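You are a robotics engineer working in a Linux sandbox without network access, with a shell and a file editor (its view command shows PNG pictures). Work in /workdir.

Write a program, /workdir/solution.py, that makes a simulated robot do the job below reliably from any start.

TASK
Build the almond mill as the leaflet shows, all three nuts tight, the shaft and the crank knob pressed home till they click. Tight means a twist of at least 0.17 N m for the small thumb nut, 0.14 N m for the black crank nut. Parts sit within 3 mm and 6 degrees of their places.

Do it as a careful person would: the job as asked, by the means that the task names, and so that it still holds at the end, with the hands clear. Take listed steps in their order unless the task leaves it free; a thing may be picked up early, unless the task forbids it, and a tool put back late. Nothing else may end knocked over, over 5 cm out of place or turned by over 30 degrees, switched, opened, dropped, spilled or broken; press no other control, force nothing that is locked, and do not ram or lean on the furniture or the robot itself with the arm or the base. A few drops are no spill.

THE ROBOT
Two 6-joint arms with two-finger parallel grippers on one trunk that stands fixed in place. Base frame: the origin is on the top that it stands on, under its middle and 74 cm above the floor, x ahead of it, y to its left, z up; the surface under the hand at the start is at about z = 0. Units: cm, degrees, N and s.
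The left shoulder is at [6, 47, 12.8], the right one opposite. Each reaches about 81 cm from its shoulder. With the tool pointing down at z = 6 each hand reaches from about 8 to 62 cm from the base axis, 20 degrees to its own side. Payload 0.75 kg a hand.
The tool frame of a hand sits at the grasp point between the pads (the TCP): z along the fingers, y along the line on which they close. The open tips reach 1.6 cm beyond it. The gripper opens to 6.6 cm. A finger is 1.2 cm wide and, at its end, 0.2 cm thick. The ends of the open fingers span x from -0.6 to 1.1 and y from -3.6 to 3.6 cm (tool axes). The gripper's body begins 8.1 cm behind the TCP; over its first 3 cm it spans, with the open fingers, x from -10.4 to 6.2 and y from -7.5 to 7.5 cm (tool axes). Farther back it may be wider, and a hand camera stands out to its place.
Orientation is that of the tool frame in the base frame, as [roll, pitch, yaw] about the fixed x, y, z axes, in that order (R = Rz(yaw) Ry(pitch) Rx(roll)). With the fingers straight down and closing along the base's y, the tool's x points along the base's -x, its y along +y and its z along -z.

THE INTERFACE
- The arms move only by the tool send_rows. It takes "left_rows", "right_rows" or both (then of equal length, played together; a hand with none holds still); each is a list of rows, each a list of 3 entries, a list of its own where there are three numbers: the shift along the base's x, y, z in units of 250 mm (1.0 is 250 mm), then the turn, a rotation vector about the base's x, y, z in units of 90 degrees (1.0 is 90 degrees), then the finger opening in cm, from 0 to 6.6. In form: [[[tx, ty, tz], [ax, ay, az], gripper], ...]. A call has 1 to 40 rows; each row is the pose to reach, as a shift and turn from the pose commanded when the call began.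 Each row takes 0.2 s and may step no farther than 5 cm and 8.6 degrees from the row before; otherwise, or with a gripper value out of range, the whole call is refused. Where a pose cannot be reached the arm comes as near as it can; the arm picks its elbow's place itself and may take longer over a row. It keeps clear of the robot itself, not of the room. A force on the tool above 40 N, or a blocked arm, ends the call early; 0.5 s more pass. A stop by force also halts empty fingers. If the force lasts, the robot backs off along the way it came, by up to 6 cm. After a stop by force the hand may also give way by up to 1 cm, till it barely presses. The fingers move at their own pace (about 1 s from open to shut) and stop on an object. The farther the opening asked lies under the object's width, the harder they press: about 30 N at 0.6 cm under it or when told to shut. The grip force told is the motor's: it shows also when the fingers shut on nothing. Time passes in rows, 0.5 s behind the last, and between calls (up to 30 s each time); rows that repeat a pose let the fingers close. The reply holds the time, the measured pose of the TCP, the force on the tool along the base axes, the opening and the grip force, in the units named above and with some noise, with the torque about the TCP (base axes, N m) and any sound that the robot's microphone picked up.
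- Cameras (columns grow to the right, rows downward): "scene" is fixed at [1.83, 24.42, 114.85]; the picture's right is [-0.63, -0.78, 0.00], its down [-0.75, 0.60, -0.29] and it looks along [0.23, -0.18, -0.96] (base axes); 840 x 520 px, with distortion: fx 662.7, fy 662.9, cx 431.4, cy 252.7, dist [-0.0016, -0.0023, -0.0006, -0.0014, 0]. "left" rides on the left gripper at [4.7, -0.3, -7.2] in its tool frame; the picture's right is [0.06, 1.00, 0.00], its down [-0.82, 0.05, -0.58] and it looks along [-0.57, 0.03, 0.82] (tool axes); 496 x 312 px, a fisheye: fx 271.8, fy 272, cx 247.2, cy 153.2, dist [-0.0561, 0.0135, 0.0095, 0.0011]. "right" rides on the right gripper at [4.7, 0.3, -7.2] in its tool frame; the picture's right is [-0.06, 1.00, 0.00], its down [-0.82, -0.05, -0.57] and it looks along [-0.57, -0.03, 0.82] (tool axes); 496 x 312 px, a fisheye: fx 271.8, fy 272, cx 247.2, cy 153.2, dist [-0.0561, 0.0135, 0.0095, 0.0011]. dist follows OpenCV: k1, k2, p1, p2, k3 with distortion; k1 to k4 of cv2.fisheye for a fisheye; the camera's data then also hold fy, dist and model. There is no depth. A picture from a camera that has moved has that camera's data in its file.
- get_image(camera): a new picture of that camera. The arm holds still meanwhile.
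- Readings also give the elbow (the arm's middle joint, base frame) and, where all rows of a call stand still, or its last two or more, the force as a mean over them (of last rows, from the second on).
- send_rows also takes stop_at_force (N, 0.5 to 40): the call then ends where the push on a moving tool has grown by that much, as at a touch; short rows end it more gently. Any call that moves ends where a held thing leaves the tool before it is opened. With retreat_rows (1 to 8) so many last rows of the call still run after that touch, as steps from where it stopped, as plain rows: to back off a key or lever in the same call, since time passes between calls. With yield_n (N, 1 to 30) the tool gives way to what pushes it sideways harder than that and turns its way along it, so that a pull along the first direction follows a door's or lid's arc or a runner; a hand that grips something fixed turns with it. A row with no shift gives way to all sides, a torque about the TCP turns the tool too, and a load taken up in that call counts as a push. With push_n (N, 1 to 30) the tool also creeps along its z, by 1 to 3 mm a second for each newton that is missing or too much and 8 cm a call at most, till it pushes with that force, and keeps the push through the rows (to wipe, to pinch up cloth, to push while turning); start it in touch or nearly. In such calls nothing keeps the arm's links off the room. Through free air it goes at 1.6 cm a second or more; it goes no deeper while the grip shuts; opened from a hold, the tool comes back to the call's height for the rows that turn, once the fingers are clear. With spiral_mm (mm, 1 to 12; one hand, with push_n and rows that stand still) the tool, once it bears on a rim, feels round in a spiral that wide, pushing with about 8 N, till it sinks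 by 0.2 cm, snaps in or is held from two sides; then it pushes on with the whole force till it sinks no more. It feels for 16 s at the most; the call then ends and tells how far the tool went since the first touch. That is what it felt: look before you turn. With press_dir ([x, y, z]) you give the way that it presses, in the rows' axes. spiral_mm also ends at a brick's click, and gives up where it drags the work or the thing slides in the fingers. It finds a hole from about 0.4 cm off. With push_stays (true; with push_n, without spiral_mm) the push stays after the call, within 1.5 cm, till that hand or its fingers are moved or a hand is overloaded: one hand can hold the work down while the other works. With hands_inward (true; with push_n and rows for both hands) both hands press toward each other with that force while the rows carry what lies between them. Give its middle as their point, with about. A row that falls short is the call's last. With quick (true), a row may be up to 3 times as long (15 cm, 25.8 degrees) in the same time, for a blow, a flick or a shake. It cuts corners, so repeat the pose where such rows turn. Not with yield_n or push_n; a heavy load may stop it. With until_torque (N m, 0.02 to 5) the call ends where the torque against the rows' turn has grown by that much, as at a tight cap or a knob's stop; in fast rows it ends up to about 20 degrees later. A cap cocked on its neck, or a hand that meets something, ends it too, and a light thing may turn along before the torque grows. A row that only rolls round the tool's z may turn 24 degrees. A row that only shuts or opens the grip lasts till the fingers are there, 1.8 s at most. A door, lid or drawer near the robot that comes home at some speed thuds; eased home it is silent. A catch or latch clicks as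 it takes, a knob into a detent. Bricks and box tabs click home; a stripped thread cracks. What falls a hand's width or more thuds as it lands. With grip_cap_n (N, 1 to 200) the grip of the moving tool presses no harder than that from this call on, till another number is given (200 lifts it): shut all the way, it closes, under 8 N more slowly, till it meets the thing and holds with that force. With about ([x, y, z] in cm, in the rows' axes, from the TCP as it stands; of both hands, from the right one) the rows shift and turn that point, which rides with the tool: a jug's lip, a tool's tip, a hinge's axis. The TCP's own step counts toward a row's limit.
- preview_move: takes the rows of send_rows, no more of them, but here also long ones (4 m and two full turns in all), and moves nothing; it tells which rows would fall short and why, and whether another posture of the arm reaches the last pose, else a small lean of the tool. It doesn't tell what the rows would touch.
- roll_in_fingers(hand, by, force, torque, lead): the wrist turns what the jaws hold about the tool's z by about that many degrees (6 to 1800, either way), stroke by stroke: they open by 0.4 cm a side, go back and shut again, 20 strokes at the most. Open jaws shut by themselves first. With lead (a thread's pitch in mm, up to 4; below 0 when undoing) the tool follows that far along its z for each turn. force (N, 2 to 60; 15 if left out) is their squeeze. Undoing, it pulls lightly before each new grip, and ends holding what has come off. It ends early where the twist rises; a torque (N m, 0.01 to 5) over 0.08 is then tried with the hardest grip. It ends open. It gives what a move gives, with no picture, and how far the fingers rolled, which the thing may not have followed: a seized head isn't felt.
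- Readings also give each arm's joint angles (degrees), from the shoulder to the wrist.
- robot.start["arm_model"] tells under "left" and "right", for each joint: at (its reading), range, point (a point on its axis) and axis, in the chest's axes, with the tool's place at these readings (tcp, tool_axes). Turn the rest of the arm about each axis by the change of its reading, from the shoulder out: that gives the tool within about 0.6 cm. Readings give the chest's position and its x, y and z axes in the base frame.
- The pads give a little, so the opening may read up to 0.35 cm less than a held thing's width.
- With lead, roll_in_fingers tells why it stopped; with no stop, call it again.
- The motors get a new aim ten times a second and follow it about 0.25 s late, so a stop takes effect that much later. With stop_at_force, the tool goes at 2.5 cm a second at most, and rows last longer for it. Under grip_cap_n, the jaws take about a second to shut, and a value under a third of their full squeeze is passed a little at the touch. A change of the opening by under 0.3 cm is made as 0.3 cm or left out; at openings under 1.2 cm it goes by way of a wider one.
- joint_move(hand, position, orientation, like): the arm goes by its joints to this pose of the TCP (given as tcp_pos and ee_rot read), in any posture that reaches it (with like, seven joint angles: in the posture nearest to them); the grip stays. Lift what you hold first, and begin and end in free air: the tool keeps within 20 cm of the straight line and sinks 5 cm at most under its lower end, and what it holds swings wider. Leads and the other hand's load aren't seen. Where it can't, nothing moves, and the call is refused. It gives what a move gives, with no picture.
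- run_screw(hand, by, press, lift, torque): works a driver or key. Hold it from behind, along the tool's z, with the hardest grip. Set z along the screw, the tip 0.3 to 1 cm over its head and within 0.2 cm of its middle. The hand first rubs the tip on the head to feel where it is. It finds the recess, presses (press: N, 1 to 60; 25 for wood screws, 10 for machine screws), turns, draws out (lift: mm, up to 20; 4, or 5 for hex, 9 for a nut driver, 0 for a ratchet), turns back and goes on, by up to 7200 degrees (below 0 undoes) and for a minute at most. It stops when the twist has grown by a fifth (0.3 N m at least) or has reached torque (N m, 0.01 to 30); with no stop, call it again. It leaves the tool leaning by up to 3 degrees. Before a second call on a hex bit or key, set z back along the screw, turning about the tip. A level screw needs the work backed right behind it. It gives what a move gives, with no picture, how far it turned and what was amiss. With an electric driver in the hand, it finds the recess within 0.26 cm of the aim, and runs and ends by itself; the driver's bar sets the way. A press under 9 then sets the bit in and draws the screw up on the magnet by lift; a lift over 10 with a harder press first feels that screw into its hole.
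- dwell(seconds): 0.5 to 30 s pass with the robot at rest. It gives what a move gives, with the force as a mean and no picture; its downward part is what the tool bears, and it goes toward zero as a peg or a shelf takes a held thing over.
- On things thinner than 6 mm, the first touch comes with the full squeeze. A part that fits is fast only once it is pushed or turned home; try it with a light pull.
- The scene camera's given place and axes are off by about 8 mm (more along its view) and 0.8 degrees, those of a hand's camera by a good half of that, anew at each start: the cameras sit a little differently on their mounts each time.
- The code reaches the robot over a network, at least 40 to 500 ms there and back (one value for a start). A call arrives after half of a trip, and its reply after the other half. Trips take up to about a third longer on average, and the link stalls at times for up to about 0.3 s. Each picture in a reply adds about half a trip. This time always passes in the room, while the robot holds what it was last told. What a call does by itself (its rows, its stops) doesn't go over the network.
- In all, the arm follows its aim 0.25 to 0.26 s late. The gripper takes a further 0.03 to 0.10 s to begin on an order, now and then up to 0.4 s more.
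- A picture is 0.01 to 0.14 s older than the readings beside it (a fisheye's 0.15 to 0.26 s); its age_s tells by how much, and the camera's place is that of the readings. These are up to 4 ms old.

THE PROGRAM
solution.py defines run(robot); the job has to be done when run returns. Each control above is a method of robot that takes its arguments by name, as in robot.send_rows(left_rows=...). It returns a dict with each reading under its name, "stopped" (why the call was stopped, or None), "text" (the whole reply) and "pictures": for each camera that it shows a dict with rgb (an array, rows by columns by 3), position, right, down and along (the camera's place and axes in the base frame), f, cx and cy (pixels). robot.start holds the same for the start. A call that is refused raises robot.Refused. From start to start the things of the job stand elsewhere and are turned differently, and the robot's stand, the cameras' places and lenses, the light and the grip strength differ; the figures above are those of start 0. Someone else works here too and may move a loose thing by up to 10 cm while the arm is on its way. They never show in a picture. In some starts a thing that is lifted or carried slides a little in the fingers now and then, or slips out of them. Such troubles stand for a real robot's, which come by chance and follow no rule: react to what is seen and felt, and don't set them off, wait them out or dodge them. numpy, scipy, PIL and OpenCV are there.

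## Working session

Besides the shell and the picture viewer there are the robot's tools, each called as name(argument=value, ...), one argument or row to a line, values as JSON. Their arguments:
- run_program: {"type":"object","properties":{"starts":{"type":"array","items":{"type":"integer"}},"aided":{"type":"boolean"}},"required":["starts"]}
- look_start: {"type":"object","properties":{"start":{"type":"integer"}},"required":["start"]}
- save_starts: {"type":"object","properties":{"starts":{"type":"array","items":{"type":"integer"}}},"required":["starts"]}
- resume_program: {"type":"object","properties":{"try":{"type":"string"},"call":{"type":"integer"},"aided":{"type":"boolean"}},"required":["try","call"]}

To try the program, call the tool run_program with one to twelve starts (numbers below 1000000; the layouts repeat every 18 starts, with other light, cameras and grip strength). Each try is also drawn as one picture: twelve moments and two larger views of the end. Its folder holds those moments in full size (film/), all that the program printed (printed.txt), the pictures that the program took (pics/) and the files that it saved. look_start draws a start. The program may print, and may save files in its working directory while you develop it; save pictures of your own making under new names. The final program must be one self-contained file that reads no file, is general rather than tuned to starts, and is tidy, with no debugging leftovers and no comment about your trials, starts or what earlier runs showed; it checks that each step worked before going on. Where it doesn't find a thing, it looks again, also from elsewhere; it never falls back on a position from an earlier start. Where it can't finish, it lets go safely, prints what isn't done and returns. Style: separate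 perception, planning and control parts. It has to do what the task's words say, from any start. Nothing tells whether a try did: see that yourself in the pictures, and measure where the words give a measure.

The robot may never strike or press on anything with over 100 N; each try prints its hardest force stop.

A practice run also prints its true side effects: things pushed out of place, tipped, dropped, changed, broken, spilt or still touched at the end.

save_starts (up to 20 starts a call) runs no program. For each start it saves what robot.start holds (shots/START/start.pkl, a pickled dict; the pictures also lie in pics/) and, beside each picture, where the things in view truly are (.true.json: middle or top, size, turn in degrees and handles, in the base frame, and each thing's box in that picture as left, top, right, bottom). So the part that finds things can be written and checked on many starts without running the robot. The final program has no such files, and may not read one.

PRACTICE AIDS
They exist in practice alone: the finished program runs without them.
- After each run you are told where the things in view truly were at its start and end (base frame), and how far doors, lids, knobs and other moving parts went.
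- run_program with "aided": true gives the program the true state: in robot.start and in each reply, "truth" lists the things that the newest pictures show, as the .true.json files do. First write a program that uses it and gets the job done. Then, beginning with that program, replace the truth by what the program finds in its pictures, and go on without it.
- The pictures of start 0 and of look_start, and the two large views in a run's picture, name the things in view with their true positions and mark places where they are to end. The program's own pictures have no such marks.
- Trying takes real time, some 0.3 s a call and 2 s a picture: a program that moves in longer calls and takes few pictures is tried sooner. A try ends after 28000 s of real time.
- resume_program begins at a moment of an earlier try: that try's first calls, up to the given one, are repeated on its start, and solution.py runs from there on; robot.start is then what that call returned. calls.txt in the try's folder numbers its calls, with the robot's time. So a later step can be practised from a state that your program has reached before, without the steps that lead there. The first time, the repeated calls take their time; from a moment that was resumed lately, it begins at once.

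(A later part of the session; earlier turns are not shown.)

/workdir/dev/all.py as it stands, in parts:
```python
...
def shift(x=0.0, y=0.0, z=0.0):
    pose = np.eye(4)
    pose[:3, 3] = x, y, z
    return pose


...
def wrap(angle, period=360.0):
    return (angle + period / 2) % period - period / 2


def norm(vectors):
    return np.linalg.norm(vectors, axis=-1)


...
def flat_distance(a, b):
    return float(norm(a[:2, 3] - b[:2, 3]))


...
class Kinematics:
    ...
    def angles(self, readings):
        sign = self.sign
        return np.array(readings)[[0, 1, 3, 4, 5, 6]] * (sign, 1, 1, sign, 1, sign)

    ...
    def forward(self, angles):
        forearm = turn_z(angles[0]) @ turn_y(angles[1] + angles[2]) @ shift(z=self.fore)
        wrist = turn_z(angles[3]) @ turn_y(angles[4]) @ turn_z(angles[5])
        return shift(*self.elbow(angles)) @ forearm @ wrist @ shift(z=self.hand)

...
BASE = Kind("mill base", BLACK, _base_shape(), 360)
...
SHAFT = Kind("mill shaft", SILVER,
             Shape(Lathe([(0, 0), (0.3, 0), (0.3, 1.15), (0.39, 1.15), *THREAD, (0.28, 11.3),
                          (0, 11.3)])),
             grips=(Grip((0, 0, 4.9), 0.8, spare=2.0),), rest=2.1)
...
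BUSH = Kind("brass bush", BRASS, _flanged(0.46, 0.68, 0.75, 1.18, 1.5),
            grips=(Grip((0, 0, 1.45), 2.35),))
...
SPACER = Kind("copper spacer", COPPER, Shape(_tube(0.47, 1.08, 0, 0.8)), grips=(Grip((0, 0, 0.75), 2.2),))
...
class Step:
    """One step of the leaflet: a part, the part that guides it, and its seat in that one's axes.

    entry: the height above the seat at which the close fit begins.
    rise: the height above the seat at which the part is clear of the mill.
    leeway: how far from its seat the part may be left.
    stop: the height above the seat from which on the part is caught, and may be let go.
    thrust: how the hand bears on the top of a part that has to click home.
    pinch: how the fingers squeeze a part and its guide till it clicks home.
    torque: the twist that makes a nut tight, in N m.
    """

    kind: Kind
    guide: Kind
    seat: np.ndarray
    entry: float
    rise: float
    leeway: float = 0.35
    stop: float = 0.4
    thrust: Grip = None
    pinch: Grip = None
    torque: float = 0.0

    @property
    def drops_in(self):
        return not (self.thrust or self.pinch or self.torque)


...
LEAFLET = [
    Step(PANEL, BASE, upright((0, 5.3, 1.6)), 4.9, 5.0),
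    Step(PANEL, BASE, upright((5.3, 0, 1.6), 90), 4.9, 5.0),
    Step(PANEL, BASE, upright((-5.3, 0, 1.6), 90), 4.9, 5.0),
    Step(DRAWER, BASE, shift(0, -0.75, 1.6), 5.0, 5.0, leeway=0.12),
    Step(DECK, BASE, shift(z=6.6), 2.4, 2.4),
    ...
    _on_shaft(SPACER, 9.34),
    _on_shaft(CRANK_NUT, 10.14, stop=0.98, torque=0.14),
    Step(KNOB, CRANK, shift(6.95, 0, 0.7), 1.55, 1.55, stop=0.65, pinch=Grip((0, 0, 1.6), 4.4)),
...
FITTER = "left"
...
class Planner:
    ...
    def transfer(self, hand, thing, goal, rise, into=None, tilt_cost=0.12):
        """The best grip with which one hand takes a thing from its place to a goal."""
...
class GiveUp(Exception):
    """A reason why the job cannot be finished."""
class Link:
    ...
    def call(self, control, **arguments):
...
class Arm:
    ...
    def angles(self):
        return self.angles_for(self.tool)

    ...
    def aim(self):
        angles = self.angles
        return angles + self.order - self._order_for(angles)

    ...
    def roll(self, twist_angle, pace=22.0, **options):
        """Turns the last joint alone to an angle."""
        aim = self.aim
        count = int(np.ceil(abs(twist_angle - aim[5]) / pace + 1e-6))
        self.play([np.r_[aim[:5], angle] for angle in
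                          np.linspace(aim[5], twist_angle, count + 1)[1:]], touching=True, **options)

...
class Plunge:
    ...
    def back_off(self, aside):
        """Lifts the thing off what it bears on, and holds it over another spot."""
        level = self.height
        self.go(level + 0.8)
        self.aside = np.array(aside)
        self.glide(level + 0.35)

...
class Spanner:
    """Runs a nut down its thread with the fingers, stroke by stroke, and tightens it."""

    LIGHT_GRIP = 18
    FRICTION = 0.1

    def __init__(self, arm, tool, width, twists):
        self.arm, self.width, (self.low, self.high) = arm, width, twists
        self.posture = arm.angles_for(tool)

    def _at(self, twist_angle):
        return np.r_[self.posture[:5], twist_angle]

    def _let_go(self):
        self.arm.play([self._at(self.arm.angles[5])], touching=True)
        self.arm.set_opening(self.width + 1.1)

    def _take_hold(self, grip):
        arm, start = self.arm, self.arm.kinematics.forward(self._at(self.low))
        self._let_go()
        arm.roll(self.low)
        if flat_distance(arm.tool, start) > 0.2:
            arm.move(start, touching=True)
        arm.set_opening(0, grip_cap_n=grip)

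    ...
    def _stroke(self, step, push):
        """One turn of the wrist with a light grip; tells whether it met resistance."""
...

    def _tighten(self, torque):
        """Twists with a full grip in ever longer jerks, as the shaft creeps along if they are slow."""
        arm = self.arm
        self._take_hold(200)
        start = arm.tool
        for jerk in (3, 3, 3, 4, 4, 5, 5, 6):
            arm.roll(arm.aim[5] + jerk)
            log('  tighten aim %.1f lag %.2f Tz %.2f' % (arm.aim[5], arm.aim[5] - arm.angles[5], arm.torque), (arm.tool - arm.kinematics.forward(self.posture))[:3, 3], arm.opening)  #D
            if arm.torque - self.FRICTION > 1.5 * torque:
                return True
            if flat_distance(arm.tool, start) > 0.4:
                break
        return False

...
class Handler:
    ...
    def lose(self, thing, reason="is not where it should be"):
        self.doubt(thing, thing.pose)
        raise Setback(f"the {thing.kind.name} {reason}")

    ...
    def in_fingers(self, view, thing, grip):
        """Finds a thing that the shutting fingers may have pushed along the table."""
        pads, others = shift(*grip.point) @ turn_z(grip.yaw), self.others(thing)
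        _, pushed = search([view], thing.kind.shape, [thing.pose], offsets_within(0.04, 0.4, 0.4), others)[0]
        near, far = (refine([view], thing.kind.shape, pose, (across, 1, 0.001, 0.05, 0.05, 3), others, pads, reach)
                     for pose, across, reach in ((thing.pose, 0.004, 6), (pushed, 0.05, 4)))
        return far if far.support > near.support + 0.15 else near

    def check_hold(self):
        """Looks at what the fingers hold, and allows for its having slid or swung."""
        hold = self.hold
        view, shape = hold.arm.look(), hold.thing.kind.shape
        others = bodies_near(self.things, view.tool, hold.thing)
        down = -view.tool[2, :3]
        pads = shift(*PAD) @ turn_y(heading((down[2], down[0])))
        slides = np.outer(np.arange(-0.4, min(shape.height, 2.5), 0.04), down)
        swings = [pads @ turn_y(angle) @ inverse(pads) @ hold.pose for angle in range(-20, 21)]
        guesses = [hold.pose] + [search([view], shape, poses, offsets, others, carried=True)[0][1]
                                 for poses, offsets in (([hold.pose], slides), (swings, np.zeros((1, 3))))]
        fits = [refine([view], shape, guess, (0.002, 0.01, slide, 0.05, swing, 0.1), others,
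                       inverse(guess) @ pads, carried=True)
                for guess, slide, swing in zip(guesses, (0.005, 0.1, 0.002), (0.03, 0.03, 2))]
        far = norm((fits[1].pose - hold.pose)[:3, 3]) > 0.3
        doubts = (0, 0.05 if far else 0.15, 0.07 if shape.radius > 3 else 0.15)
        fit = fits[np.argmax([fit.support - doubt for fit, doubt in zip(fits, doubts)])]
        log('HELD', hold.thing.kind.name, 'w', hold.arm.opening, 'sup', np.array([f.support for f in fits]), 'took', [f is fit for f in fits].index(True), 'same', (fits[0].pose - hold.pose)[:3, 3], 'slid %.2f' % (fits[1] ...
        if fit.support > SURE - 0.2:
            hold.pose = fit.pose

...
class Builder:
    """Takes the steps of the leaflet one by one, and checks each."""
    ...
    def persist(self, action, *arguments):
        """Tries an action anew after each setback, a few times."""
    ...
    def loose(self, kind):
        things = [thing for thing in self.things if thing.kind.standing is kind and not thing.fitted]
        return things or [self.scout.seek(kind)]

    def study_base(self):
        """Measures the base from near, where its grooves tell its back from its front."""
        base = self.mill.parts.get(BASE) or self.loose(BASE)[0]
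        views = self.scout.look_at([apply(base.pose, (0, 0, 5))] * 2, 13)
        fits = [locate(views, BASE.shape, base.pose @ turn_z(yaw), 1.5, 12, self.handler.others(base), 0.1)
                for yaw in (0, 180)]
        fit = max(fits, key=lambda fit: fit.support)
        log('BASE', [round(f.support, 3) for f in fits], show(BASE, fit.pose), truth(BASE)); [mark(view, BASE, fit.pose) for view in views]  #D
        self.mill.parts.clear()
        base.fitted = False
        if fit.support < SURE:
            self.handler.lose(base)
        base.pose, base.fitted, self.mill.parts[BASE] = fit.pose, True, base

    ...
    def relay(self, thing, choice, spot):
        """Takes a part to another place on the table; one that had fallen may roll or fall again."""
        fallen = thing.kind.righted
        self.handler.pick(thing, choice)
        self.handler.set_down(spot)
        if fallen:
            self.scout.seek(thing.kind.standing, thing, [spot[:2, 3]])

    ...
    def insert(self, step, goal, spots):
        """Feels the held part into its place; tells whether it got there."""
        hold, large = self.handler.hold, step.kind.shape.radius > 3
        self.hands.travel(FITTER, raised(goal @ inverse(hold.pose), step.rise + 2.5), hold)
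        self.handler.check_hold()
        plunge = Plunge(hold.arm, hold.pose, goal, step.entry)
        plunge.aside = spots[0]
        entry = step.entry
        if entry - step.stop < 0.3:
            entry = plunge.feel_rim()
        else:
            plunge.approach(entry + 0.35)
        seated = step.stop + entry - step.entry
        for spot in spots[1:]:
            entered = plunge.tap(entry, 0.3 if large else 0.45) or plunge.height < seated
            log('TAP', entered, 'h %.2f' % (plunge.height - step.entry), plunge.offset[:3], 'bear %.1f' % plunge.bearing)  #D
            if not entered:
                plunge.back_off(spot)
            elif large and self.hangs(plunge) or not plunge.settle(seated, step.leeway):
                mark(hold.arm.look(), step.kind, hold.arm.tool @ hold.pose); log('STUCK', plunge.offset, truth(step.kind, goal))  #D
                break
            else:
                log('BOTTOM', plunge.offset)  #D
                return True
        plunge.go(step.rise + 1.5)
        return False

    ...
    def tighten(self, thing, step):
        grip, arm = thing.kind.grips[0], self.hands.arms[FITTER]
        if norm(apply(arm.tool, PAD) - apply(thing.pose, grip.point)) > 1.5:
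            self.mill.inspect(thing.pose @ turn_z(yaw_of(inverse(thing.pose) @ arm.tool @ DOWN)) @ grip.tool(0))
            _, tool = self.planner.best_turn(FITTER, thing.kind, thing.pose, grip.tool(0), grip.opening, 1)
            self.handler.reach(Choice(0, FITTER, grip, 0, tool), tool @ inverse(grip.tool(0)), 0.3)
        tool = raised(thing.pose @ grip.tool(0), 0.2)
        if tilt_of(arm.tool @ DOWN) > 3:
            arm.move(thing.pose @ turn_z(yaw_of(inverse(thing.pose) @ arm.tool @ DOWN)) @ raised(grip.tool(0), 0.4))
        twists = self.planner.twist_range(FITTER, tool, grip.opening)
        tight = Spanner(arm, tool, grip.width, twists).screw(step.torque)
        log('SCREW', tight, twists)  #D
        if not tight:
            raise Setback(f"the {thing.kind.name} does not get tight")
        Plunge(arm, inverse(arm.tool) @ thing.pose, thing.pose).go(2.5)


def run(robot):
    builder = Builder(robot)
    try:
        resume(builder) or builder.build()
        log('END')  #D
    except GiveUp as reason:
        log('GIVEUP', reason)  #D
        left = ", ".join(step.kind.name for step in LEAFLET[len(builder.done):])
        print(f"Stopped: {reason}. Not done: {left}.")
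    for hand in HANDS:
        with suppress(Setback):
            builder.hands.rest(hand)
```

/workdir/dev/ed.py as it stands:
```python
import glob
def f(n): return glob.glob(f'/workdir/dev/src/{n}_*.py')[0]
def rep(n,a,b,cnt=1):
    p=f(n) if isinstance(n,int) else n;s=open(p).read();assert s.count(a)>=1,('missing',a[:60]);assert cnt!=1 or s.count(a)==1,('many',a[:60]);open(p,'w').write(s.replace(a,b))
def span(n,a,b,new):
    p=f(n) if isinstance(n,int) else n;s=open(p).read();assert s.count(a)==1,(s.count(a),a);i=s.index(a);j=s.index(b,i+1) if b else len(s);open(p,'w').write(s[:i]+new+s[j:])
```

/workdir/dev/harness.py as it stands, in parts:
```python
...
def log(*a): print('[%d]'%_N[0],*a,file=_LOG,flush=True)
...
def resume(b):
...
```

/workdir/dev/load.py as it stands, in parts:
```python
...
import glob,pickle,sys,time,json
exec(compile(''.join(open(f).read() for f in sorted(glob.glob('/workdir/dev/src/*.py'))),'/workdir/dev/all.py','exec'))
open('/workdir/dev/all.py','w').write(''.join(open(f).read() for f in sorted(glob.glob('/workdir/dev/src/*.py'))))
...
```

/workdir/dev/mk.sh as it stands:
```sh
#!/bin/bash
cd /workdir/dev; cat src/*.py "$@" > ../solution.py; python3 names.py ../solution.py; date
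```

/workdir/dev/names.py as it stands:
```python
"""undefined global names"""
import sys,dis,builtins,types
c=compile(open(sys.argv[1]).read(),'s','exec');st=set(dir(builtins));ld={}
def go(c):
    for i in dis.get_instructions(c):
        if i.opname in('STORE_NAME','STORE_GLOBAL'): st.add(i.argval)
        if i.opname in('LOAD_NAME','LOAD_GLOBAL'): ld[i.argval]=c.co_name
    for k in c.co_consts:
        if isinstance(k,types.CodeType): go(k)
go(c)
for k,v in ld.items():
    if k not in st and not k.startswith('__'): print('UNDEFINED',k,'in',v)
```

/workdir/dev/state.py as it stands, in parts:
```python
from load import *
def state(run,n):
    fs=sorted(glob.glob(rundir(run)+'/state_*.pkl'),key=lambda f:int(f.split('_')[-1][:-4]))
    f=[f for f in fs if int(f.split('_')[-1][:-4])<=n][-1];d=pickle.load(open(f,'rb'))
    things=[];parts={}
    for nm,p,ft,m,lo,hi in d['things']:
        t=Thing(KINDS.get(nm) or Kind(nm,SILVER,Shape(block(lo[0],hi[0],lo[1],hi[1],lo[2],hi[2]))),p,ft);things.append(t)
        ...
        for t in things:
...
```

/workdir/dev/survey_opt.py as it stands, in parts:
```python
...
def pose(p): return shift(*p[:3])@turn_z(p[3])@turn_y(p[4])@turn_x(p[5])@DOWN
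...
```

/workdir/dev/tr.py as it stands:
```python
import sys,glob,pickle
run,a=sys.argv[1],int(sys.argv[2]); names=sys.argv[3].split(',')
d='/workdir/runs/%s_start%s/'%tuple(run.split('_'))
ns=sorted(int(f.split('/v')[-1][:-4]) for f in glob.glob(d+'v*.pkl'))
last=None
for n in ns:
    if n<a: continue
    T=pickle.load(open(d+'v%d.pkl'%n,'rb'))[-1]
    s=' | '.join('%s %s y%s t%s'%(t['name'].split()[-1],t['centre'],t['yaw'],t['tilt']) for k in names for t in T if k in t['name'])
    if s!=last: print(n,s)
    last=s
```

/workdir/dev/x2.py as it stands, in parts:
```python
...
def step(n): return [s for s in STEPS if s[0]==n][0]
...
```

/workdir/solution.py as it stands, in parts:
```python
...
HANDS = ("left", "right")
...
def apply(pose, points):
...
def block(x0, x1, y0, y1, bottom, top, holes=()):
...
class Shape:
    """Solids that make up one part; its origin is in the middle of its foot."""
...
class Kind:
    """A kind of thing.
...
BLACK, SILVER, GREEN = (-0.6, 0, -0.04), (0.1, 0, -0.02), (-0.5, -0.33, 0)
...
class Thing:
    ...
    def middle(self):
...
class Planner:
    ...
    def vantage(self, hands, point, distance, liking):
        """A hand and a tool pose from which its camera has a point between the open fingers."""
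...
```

```bash
cd /workdir/dev; python3 - <<'E'
import glob,pickle,collections
for d in sorted(glob.glob('/workdir/runs/03[78]_*')):
    ns=sorted(int(f.split('/v')[-1][:-4]) for f in glob.glob(d+'/v*.pkl'));last=None;full=None;out=[]
    for n in ns[::3]:
        T=pickle.load(open(d+'/v%d.pkl'%n,'rb'))[-1];c=collections.Counter(t['name'] for t in T)
        full=full or c
        s=(list(full-c),list(c-full))
        if s!=last and last is not None: out.append((n,s))
        last=s
    print(d[-11:],'shaft' if 'mill shaft' in full else '',out[:5])
E
for r in ../runs/03[4-7]*; do awk -v r=${r##*/} '/CHECKPOINT 16/{p=1} /CHECKPOINT 17/{p=0} p&&/tighten aim/{n++; match($0,/Tz [-0-9.]+/); t=substr($0,RSTART+3,RLENGTH-3); if(t>.235)h++} p&&/grip_cap_n.: 200/{g=$NF} END{if(n)printf "%s g%s n%d hi%d | ", substr(r,10),g,n,h}' $r/log.txt; done
```

```text
037_start70  [(53, (['side panel'], ['mill shaft', 'black crank nut'])), (97, ([], [])), (241, (['side panel'], ['mill shaft']))]
037_start71  []
037_start72  [(16, (['brass bush'], ['mill shaft'])), (22, ([], [])), (69, (['brass bush'], ['mill shaft'])), (94, ([], [])), (112, (['brass bush'], ['mill shaft']))]
037_start73  [(43, (['copper spacer'], ['mill shaft'])), (49, ([], [])), (179, (['copper spacer'], ['mill shaft'])), (194, ([], [])), (240, (['copper spacer'], ['mill shaft']))]
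037_start74  [(16, (['small thumb nut'], ['mill shaft'])), (22, ([], [])), (61, (['small thumb nut'], ['mill shaft'])), (81, ([], [])), (125, (['small thumb nut'], ['mill shaft']))]
037_start75  [(276, (['side panel'], ['mill shaft'])), (721, ([], [])), (727, (['side panel'], ['mill shaft'])), (746, ([], [])), (948, (['side panel'], ['mill shaft']))]
037_start76  [(10, (['small thumb nut'], ['mill shaft'])), (16, ([], [])), (49, (['small thumb nut'], ['mill shaft'])), (74, ([], [])), (80, (['small thumb nut'], ['mill shaft']))]
037_start77  [(53, (['side panel'], ['mill shaft'])), (69, ([], [])), (204, (['side panel'], ['mill shaft'])), (241, ([], [])), (287, (['side panel'], ['mill shaft']))]
038_start71  []
038_start73  [(43, (['copper spacer'], ['mill shaft'])), (78, ([], [])), (96, (['copper spacer'], ['mill shaft'])), (375, ([], [])), (587, (['copper spacer'], ['mill shaft']))]
39 g32.6 n63 hi8 | 42 g27.9 n39 hi5 | 44 g23.5 n5 hi2 | 48 g33.0 n24 hi1 | 71 g33.2 n94 hi11 | 72 g32.8 n24 hi4 | 73 g32.8 n12 hi6 | 74 g29.1 n56 hi7 | 76 g32.8 n68 hi17 | 77 g29.9 n64 hi11 | 
```

```bash
cd /workdir/dev; for r in 72 73 74 76 77; do f=../runs/037_start$r/log.txt; a=$(grep "CHECKPOINT 8 " $f | cut -d] -f1 | tr -d '['); echo $r $(grep "CHECKPOINT 1[67]" $f | cut -d' ' -f1); python3 tr.py 037_$r $a 'mill shaft,crank nut' | grep " y" | sed -E 's/\[[^]]*, ([0-9.]+)\]/\1/g' | tr '\n' ';' | cut -c1-900; echo; done
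```

```text
72 [1214] [1477]
1187 shaft 12.7 y-112.0 t0;1220 shaft 12.7 y-112.0 t0;1243 shaft 12.7 y-112.0 t0;1249 shaft 12.7 y-112.0 t0;1489 shaft 12.7 y115.0 t0;

73 [1242] [1449]
773 shaft 12.7 y-118.0 t0;808 shaft 12.7 y-118.0 t0;816 shaft 12.7 y-118.0 t0;847 shaft 12.7 y-118.0 t0;870 shaft 12.7 y-118.0 t0;903 shaft 12.7 y-118.0 t0;956 shaft 12.7 y-118.0 t0;989 shaft 12.7 y-118.0 t0;1008 shaft 12.7 y-118.0 t0;

74 [1507] [1805]
1011 shaft 12.7 y-73.0 t0;1285 shaft 12.7 y-73.0 t0;

76 [1412] [1873]
926 shaft 12.7 y-88.0 t0;936 shaft 12.7 y-88.0 t0;951 shaft 12.7 y-88.0 t0;955 shaft 12.7 y-88.0 t0;972 shaft 12.7 y-88.0 t0 | nut 0.8 y18.0 t0;998 shaft 12.7 y-88.0 t0;1006 shaft 12.7 y-88.0 t0 | nut 0.8 y18.0 t0;1012 shaft 12.7 y-88.0 t0;1016 shaft 12.7 y-88.0 t0 | nut 0.8 y18.0 t0;1019 shaft 12.7 y-88.0 t0;1038 shaft 12.7 y-88.0 t0 | nut 0.8 y18.0 t0;1071 shaft 12.7 y-88.0 t0;1089 shaft 12.7 y-88.0 t0;1104 shaft 12.7 y-88.0 t0 | nut 0.8 y18.0 t0;1117 shaft 12.7 y-88.0 t0;1126 shaft 12.7 y-88.0 t0 | nut 0.8 y18.0 t0;1133 shaft 12.7 y-88.0 t0;1135 shaft 12.7 y-88.0 t0 | nut 0.8 y18.0 t0;1138 shaft 12.7 y-88.0 t0;1144 shaft 12.7 y-88.0 t0 | nut 0.8 y18.0 t0;1157 shaft 12.7 y-88.0 t0;1161 shaft 12.7 y-88.0 t0 | nut 0.8 y18.0 t0;1163 shaft 12.7 y-88.0 t0;1169 shaft 12.7 y-88.0 t0 | nut 0.8 y18.0 t0;1186 shaft 12.7 y-88.0 t0;1190 shaft 12.7 y-88.0 t0 | nut 0.8 y18.0 t0;1203 shaft 12.7 y-88.

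77 [1399] [1717]
916 shaft 12.7 y-80.0 t0;1089 shaft 12.7 y-80.0 t0;1154 shaft 12.7 y-80.0 t0;
```

```bash
cd /workdir/dev; python3 - <<'E'
from ed import *
s=open(f(50)).read()
if 'not thing.kind.rest else near' not in s:
    rep(50,'return far if far.support > near.support + 0.15 else near','return far if far.support > near.support + 0.15 and not thing.kind.rest else near')
    rep(50,'0.07 if shape.radius > 3 else 0.15','0.07 if max(shape.radius, shape.height / 2) > 3 else 0.15')
    rep(50,'''                plunge.back_off(spot)
            elif''','''                plunge.back_off(spot)
                if step.kind is SHAFT:
                    self.handler.check_hold()
                    plunge.held = hold.pose
            elif''')
E
cat > x16.py <<'E'

LEAFLET[:]=[LEAFLET[i] for i in (4,7,16)]
Builder.turn_crank_back=lambda s:None
def _mr(self):
    b=self.mill.parts[BASE].pose
    for k,p in ((BUSH,(2.3,2.0,1.6)),(SPACER,(-2.3,-2.0,1.6))):
        def go():
            t=self.loose(k)[0];spot=b@shift(*p);c=self.planner.transfer(FITTER,t,spot,8);log('HIDE',k.name,c.cost);self.relay(t,c,spot)
        self.persist(go)
Builder.make_room=_mr
def _tr(arm,tag):
    t=arm.torque;keep=dict(arm.link.readings);arm.link.call('get_image',camera='left')
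    g=lambda n:([t['yaw'] for t in TRUTH if t['name']==n] or [np.nan])[0]
    log('TR',tag,'w%.0f'%arm.angles[5],'T%.2f %.2f'%(t,arm.torque),'sh%.0f'%g('mill shaft'),'rel%.0f'%wrap(g('black crank nut')-g('mill shaft')),'o%.2f'%arm.opening);arm.link.readings.update(keep)
def _s2(self,torque):
    arm=self.arm
    for stroke in range(12):
        r=self._stroke(55 if stroke<3 else 18,stroke%8<2);_tr(arm,'stroke')
        if r: break
    def series(tag,grip,jerks):
        self._take_hold(grip)
        for j in jerks: arm.roll(arm.aim[5]+j,pace=23);_tr(arm,'%s%d'%(tag,j))
    series('A',200,(1,1,1,1,2,2,2,2))
    series('B',200,(3,3,3,4,4,5,5,6))
    series('B',200,(3,3,3,4,4,5,5,6))
    series('C',200,(9,9,12))
    series('D',200,(16,16))
    series('E',200,(23,23))
    series('F',200,(69,))
    self.low+=60
    series('U',200,(-2,-3,-4,-6,-9,-12,-16))
    self._take_hold(200)
    r=arm.link.call('roll_in_fingers',hand='left',by=180,torque=0.2,lead=1.25);_tr(arm,'RIF')
    raise GiveUp('test')
Spanner.screw=_s2
E
./mk.sh harness.py x16.py
```

```text
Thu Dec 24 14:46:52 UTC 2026
```

run_program(
  starts=[71,73],
  aided=true,
)

```text
start 71: the program ran to its end; ended at 586 s after 442 calls; force stops 0; side effects: none; picture: runs/039_start71/film.png
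truly, at the start (base frame, cm): mill base middle [35.5, 19.3, 4.5], turned -2.0 degrees; side panel middle [40.6, 36.5, 2.9], turned -90.0 degrees; side panel middle [44.6, 36.5, 2.9], turned -90.0 degrees; side panel middle [48.6, 36.5, 2.9], turned -90.0 degrees; meal drawer middle [35.9, 56.0, 2.4], turned -103.0 degrees; green deck plate middle [56.8, 53.9, 1.1], turned -73.0 degrees; cone burr middle [37.7, -9.2, 1.1], turned -81.0 degrees; ring burr middle [29.5, -6.1, 1.1], turned 37.0 degrees; feed worm middle [8.3, 32.8, 1.1], turned -6.0 degrees; copper hopper middle [48.7, -9.7, 2.4], turned -114.0 degrees; black bridge middle [37.8, 3.3, 0.7], turned 1.0 degrees; brass bush middle [15.6, 10.8, 0.8], turned -145.0 degrees; mill crank middle [19.1, -8.9, 1.1], turned -51.0 degrees; copper spacer middle [24.5, 3.4, 0.4], turned -56.0 degrees; small thumb nut middle [24.8, 52.7, 0.8], turned -19.0 degrees; small thumb nut middle [30.2, 40.9, 0.8], turned 44.0 degrees
truly, at the end (base frame, cm): mill base middle [35.5, 19.3, 4.5], turned -2.0 degrees; side panel middle [40.6, 36.5, 2.9], turned -90.0 degrees; side panel middle [44.6, 36.5, 2.9], turned -90.0 degrees; side panel middle [48.6, 36.5, 2.9], turned -90.0 degrees; meal drawer middle [35.9, 56.0, 2.4], turned -103.0 degrees; green deck plate middle [35.6, 19.3, 7.7], turned -2.0 degrees; cone burr middle [37.7, -9.2, 1.1], turned -81.0 degrees; ring burr middle [29.5, -6.1, 1.1], turned 37.0 degrees; feed worm middle [8.3, 32.8, 1.1], turned -6.0 degrees; copper hopper middle [48.7, -9.7, 2.4], turned -114.0 degrees; black bridge middle [37.8, 3.3, 0.7], turned 1.0 degrees; mill crank middle [19.1, -8.9, 1.1], turned -51.0 degrees; small thumb nut middle [24.8, 52.7, 0.8], turned -19.0 degrees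; mill shaft middle [35.6, 19.3, 12.7], turned 104.0 degrees; black crank nut middle [35.6, 19.3, 18.0], turned -48.0 degrees; crank knob middle [25.4, 47.7, 1.8], turned -10.0 degrees
Stopped: test. Not done: black crank nut.

start 73: the program ran to its end; ended at 799 s after 579 calls; force stops 0; side effects: none; picture: runs/039_start73/film.png
truly, at the start (base frame, cm): mill base middle [27.8, 12.8, 4.5], turned -75.0 degrees; side panel middle [40.6, 26.5, 2.9], turned -90.0 degrees; side panel middle [44.6, 26.5, 2.9], turned -90.0 degrees; side panel middle [48.6, 26.5, 2.9], turned -90.0 degrees; meal drawer middle [24.4, 35.3, 2.4], turned 2.0 degrees; green deck plate middle [45.1, 49.9, 1.1], turned -162.0 degrees; cone burr middle [11.3, 8.7, 1.1], turned -105.0 degrees; ring burr middle [20.5, -3.9, 1.1], turned -61.0 degrees; feed worm middle [31.2, -16.0, 1.1], turned -91.0 degrees; copper hopper middle [54.1, -21.6, 2.4], turned 99.0 degrees; black bridge middle [39.8, -8.1, 0.7], turned 112.0 degrees; brass bush middle [47.4, 11.1, 0.8], turned 48.0 degrees; mill crank middle [24.0, -15.9, 1.1], turned -75.0 degrees; copper spacer middle [42.0, 13.3, 0.4], turned -62.0 degrees; small thumb nut middle [33.6, 27.7, 0.8], turned 126.0 degrees; small thumb nut middle [7.9, 15.0, 0.8], turned 90.0 degrees
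truly, at the end (base frame, cm): mill base middle [27.8, 12.8, 4.5], turned -75.0 degrees; side panel middle [40.6, 26.5, 2.9], turned -90.0 degrees; side panel middle [44.6, 26.5, 2.9], turned -90.0 degrees; side panel middle [48.6, 26.5, 2.9], turned -90.0 degrees; meal drawer middle [24.4, 35.3, 2.4], turned 2.0 degrees; green deck plate middle [27.7, 12.9, 7.7], turned 105.0 degrees; cone burr middle [11.3, 8.7, 1.1], turned -105.0 degrees; ring burr middle [20.5, -3.9, 1.1], turned -61.0 degrees; feed worm middle [31.2, -16.0, 1.1], turned -91.0 degrees; copper hopper middle [54.1, -21.6, 2.4], turned 99.0 degrees; black bridge middle [39.8, -8.1, 0.7], turned 112.0 degrees; brass bush middle [30.2, 11.1, 2.4], turned 35.0 degrees; mill crank middle [24.0, -15.9, 1.1], turned -75.0 degrees; small thumb nut middle [33.6, 27.7, 0.8], turned 126.0 degrees; small thumb nut middle [7.9, 15.0, 0.8], turned 90.0 degrees; mill shaft middle [27.7, 12.9, 12.7], turned 38.0 degrees
Stopped: test. Not done: black crank nut.
```

```bash
cd /workdir/dev; for s in 71 73; do grep -E "\] (TR |HIDE|TAP|SETB)|\. roll" ../runs/039_start$s/log.txt | cut -d' ' -f2- | sed 's/TR //; s/0\./\./g' | cut -c1-420 | tr '\n' ';'; echo; echo; done
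```

```text
HIDE brass bush .0188433296753396;HIDE copper spacer .019949242357165695;TAP True h -.70 [-.    .07  .2 ] bear -3.7;TAP True h -.82 [-.08 -.    .14] bear -.5;TAP True h -.32 [-.04  .04  .11] bear 2.4;stroke w132 T.09 .09 shnan relnan o2.66;stroke w132 T.08 .08 shnan relnan o2.65;stroke w132 T.10 .10 shnan relnan o2.72;stroke w132 T.14 .14 shnan relnan o2.65;stroke w132 T.07 .07 shnan relnan o2.72;stroke w132 T.10 .10 shnan relnan o2.65;stroke w132 T.09 .09 shnan relnan o2.72;stroke w98 T.23 .23 shnan relnan o2.66;A1 w-152 T.05 .05 shnan relnan o2.68;A1 w-151 T.06 .06 shnan relnan o2.68;A1 w-150 T.06 .06 shnan relnan o2.68;A1 w-149 T.06 .06 shnan relnan o2.66;A2 w-147 T.07 .07 shnan relnan o2.66;A2 w-145 T.12 .12 shnan relnan o2.66;A2 w-143 T.10 .10 shnan relnan o2.66;A2 w-141 T.09 .09 shnan relnan o2.66;B3 w-150 T.15 .15 shnan relnan o2.68;B3 w-147 T.14 .14 shnan relnan o2.68;B3 w-144 T.12 .12 shnan relnan o2.68;B4 w-140 T.12 .12 shnan relnan o2.68;B4 w-136 T.15 .15 shnan relnan o2.68;B5 w-131 T.17 .17 shnan relnan o2.68;B5 w-126 T.13 .13 shnan relnan o2.68;B6 w-120 T.16 .16 shnan relnan o2.68;B3 w-150 T.14 .14 shnan relnan o2.66;B3 w-147 T.13 .13 shnan relnan o2.66;B3 w-144 T.09 .09 shnan relnan o2.68;B4 w-140 T.09 .09 shnan relnan o2.68;B4 w-136 T.10 .10 shnan relnan o2.68;B5 w-131 T.14 .14 shnan relnan o2.68;B5 w-126 T.13 .13 shnan relnan o2.68;B6 w-120 T.15 .15 shnan relnan o2.68;C9 w-145 T.11 .11 shnan relnan o2.68;C9 w-136 T.13 .13 shnan relnan o2.63;C12 w-124 T.33 .33 shnan relnan o2.63;D16 w-137 T.26 .26 shnan relnan o2.59;D16 w-122 T.20 .20 shnan relnan o2.39;E23 w-131 T.29 .29 shnan relnan o2.56;E23 w-108 T.49 .49 shnan relnan o2.21;F69 w-84 T.00 .00 shnan relnan o1.49;U-2 w-94 T-.18 -.18 shnan relnan o2.61;U-3 w-97 T-.16 -.16 shnan relnan o2.61;U-4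 w-101 T-.11 -.11 shnan relnan o2.61;U-6 w-107 T-.27 -.27 shnan relnan o2.61;U-9 w-116 T-.26 -.26 shnan relnan o2.63;U-12 w-128 T-.23 -.23 shnan relnan o2.63;U-16 w-144 T-.09 -.09 shnan relnan o2.63;   . roll l 0 {'by': 180, 'torque': .2, 'lead': 1.25} t 585.9 [35.78, 19.53, 18.83] F [.5, -1.3, .4] Tz -.11 w 6.61 .0 fingers rolled: 63.0 strokes: 2 stopped: the twist at the wrist rose to the torque asked for;RIF w31 T-.11 -.11 shnan relnan o6.61;

HIDE brass bush .6160303538371869;HIDE copper spacer .0346126133607662;TAP True h -.66 [-.02 -.03 -.03] bear -2.9;TAP True h -.84 [-.11 -.03  .15] bear -.3;SETBACK the black crank nut is not where it should be;TAP True h -.39 [.01 .01 .02] bear 2.8;stroke w132 T.10 .10 sh-123 relnan o2.70;stroke w132 T.10 .10 sh-128 relnan o2.64;stroke w133 T.08 .08 sh-136 relnan o2.72;stroke w132 T.10 .10 sh-146 relnan o2.65;stroke w132 T.06 .06 sh-157 relnan o2.72;stroke w133 T.09 .09 sh-167 relnan o2.65;stroke w133 T.14 .14 sh-176 relnan o2.72;stroke w62 T.23 .23 sh177 relnan o2.65;A1 w-152 T.05 .05 shnan relnan o2.65;A1 w-152 T.09 .09 shnan relnan o2.65;A1 w-150 T.12 .12 shnan relnan o2.64;A1 w-149 T.10 .10 shnan relnan o2.65;A2 w-147 T.03 .03 shnan relnan o2.63;A2 w-145 T.11 .11 shnan relnan o2.63;A2 w-144 T.08 .08 shnan relnan o2.63;A2 w-141 T.11 .11 shnan relnan o2.63;B3 w-151 T.16 .16 shnan relnan o2.69;B3 w-148 T.16 .16 shnan relnan o2.69;B3 w-145 T.14 .14 shnan relnan o2.69;B4 w-141 T.14 .14 shnan relnan o2.69;B4 w-136 T.11 .11 shnan relnan o2.69;B5 w-132 T.09 .09 sh156 relnan o2.68;B5 w-127 T.17 .17 sh154 relnan o2.67;B6 w-121 T.16 .16 sh152 relnan o2.63;B3 w-150 T.12 .12 shnan relnan o2.63;B3 w-148 T.10 .10 shnan relnan o2.63;B3 w-145 T.16 .16 shnan relnan o2.63;B4 w-141 T.09 .09 shnan relnan o2.61;B4 w-136 T.10 .10 shnan relnan o2.61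;B5 w-132 T.17 .17 sh140 relnan o2.61;B5 w-127 T.16 .16 sh136 relnan o2.61;B6 w-121 T.17 .17 sh134 relnan o2.61;C9 w-145 T.18 .18 shnan relnan o2.61;C9 w-136 T.27 .27 shnan relnan o2.63;C12 w-124 T.02 .02 sh124 relnan o2.63;D16 w-138 T.36 .36 shnan relnan o2.60;D16 w-122 T.31 .31 sh120 relnan o2.37;E23 w-132 T.49 .49 sh118 relnan o2.52;E23 w-109 T.55 .55 sh114 relnan o2.24;SETBACK the left arm was stopped: stopped in row 4 (left hand): the held thing left the tool; the commanded pose is now the measured one;stroke w-99 T.15 .15 sh109 relnan o2.64;A1 w-152 T.07 .07 shnan relnan o2.63;A1 w-151 T.12 .12 shnan relnan o2.63;A1 w-150 T.10 .10 shnan relnan o2.63;A1 w-150 T.14 .14 shnan relnan o2.63;A2 w-148 T.13 .13 shnan relnan o2.63;A2 w-146 T.12 .12 shnan relnan o2.61;A2 w-144 T.07 .07 shnan relnan o2.61;A2 w-142 T.14 .14 shnan relnan o2.61;B3 w-150 T.07 .07 shnan relnan o2.69;B3 w-147 T.18 .18 shnan relnan o2.68;B3 w-145 T.12 .12 shnan relnan o2.68;B4 w-141 T.11 .11 shnan relnan o2.68;B4 w-137 T.10 .10 shnan relnan o2.67;B5 w-132 T.11 .11 sh84 relnan o2.64;B5 w-127 T.15 .15 sh82 relnan o2.63;B6 w-121 T.19 .19 sh78 relnan o2.61;B3 w-151 T.09 .09 shnan relnan o2.61;B3 w-147 T.17 .17 shnan relnan o2.61;B3 w-144 T.08 .08 shnan relnan o2.61;B4 w-141 T.10 .10 shnan relnan o2.61;B4 w-137 T.13 .13 shnan relnan o2.61;B5 w-132 T.22 .22 sh61 relnan o2.63;B5 w-127 T.12 .12 sh58 relnan o2.63;B6 w-121 T.30 .30 sh53 relnan o2.63;C9 w-145 T.36 .36 shnan relnan o2.64;C9 w-136 T.35 .35 shnan relnan o2.67;C12 w-124 T.30 .30 sh46 relnan o2.59;D16 w-139 T.50 .50 shnan relnan o2.64;D16 w-122 T.26 .26 sh40 relnan o2.61;E23 w-131 T.41 .41 sh34 relnan o2.64;E23 w-108 T.32 .32 sh32 relnan o2.57;F69 w-85 T.38 .38 sh25 relnan o2.69;U-2 w-95 T-.10 -.10 sh26 relnan o2.64;U-3 w-98 T-.11 -.11 sh28 relnan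 o2.63;U-4 w-102 T-.16 -.16 sh31 relnan o2.63;U-6 w-107 T-.27 -.27 sh34 relnan o2.61;U-9 w-116 T-.11 -.11 sh37 relnan o2.61;U-12 w-128 T-.10 -.10 sh41 relnan o2.61;U-16 w-144 T-.11 -.11 shnan relnan o2.61;   . roll l 0 {'by': 180, 'torque': .2, 'lead': 1.25} t 795.6 [27.63, 12.76, 19.58] F [-.8, 2.0, -1.1] Tz -.02 w 6.36 .2 fingers rolled: 31.0 strokes: 2 stopped: the twist at the wrist rose to the torque asked for;RIF w-87 T-.02 -.02 sh38 relnan o6.36;
```

```bash
cd /workdir/dev; grep -l "crack" ../runs/*/log.txt; python3 - <<'E'
from ed import *
span(45,'    def _tighten(self, torque):',None,'''    def _tighten(self, step):
        """Twists with a full grip in ever longer jerks; tells whether the twist stayed high."""
        arm = self.arm
        self._take_hold(200)
        start = arm.tool
        for jerk in (3, 3, 4, 5, 6, 6):
            arm.roll(arm.aim[5] + jerk + step.creep)
            log('  tighten aim %.1f lag %.2f Tz %.2f' % (arm.aim[5], arm.aim[5] - arm.angles[5], arm.torque), (arm.tool - arm.kinematics.forward(self.posture))[:3, 3], arm.opening)  #D
            if arm.torque > self.FRICTION + step.torque + self.MARGIN:
                return True
            if flat_distance(arm.tool, start) > 0.4:
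                break
        return False

    def screw(self, step):
        """Tells whether the nut became tight."""
        for stroke in range(18):
            if self._stroke(55 if stroke < 3 else 18, stroke % 9 < 2) and self._tighten(step):
                self._let_go()
                return True
        return False
''')
rep(45,'''    FRICTION = 0.1
''','''    # N m of the wrist's own friction that show in the twist read, and the allowance for its noise.
    FRICTION, MARGIN = 0.1, 0.09
''')
rep(45,'if flat_distance(arm.tool, start) > 0.2:','if norm((arm.tool - start)[:3, 3]) > 0.22:')
rep(50,'.screw(step.torque)','.screw(step)')
rep(18,'''    torque: the twist that makes a nut tight, in N m.
''','''    torque: the twist that makes a nut tight, in N m.
    creep: the degrees by which a nut's thread turns along with it in each second of twisting.
''')
rep(18,'''    torque: float = 0.0
''','''    torque: float = 0.0
    creep: float = 0.0
''')
rep(18,'stop=0.98, torque=0.14)','stop=0.98, torque=0.14, creep=5)')
E
cat > mkfinal.py <<'E'
import glob,re,subprocess
s=''.join(open(f).read() for f in sorted(glob.glob('/workdir/dev/src/*.py')))
s=''.join(l for l in s.splitlines(True) if not l.rstrip().endswith('#D'))
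s=s.replace('resume(builder) or ','')
s=re.sub(r'\n{4,}','\n\n\n',s).rstrip()+'\n'
open('/workdir/dev/final.py','w').write(s)
L=s.splitlines()
print(len(s),len(L),'long>110:',[i+1 for i,l in enumerate(L) if len(l)>110],'n>100:',sum(len(l)>100 for l in L))
for i,l in enumerate(L):
    if re.match(r'(def|class|@)',l) and i>2 and not L[i-1].startswith(('@','#')) and (L[i-1] or L[i-2]): print('spacing',i+1,l)
subprocess.run(['python3','/workdir/dev/names.py','/workdir/dev/final.py'])
E
python3 mkfinal.py; ./mk.sh harness.py; df -h /workdir | tail -1
```

```text
133765 2835 long>110: [1274, 2420, 2813, 2818] n>100: 49
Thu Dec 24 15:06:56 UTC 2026
/dev/vda        252G  9.7G   72G  12% /
```

```bash
cd /workdir/dev; ./mk.sh harness.py x14.py; python3 -c "
import ast;ast.parse(open('../solution.py').read())"; cat > vt.py <<'E'
from state import *
for run,n in (('037_start75',700),('037_start70',100),('037_start73',1300)):
    P,things,parts,d=state(run,n)
    for t in things:
        if t.kind.name=='leaflet':
            lo,hi=t.kind.shape.low,t.kind.shape.high;s=np.sign(t.pose[2,2]);t.kind=Kind('leaflet',SILVER,Shape(block(lo[0],hi[0],lo[1],hi[1],*((-12,.2) if s>0 else (-.2,12)))))
    t0=time.time();print(run,parts[BASE].pose[:2,3])
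    print(' high',''.join('.LR'[(None,'left','right').index(P.vantage(HANDS,np.array((x,y,0.)),22,lambda t:0)[0])] for y in (42,22,0,-22) for x in (12,32,52)))
    print(' parts',[(t.kind.name,t.middle[:2].round()) for t in things if t.kind.grips and not t.fitted and P.vantage(HANDS,t.middle,3.5+np.median(t.kind.shape.high-t.kind.shape.low),lambda t:0)[0] is None])
    print(' base',P.vantage(HANDS,apply(parts[BASE].pose,(0,0,5)),13,lambda t:0)[0],time.time()-t0)
E
python3 vt.py
```

```text
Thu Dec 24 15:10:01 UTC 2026
037_start75 [28.75  7.12]
 high LLLLLLLLLRRR
 parts []
 base left 2.0111048221588135
037_start70 [35.06 10.05]
 high LLLLLLLLLRRR
 parts []
 base left 2.1710784435272217
037_start73 [27.99 13.14]
 high LLLLLLLLLRRR
 parts []
 base left 1.0405967235565186
```

```bash
cd /workdir/dev; python3 - <<'E'
from ed import *
rep(50,'''(0, 0, 5))] * 2, 13)
''','''(0, 0, 5))] * 2, 13)
        if not views:
            self.handler.lose(base, "cannot be seen from near")
''')
E
./mk.sh harness.py x14.py
```

```text
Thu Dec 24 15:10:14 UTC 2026
```

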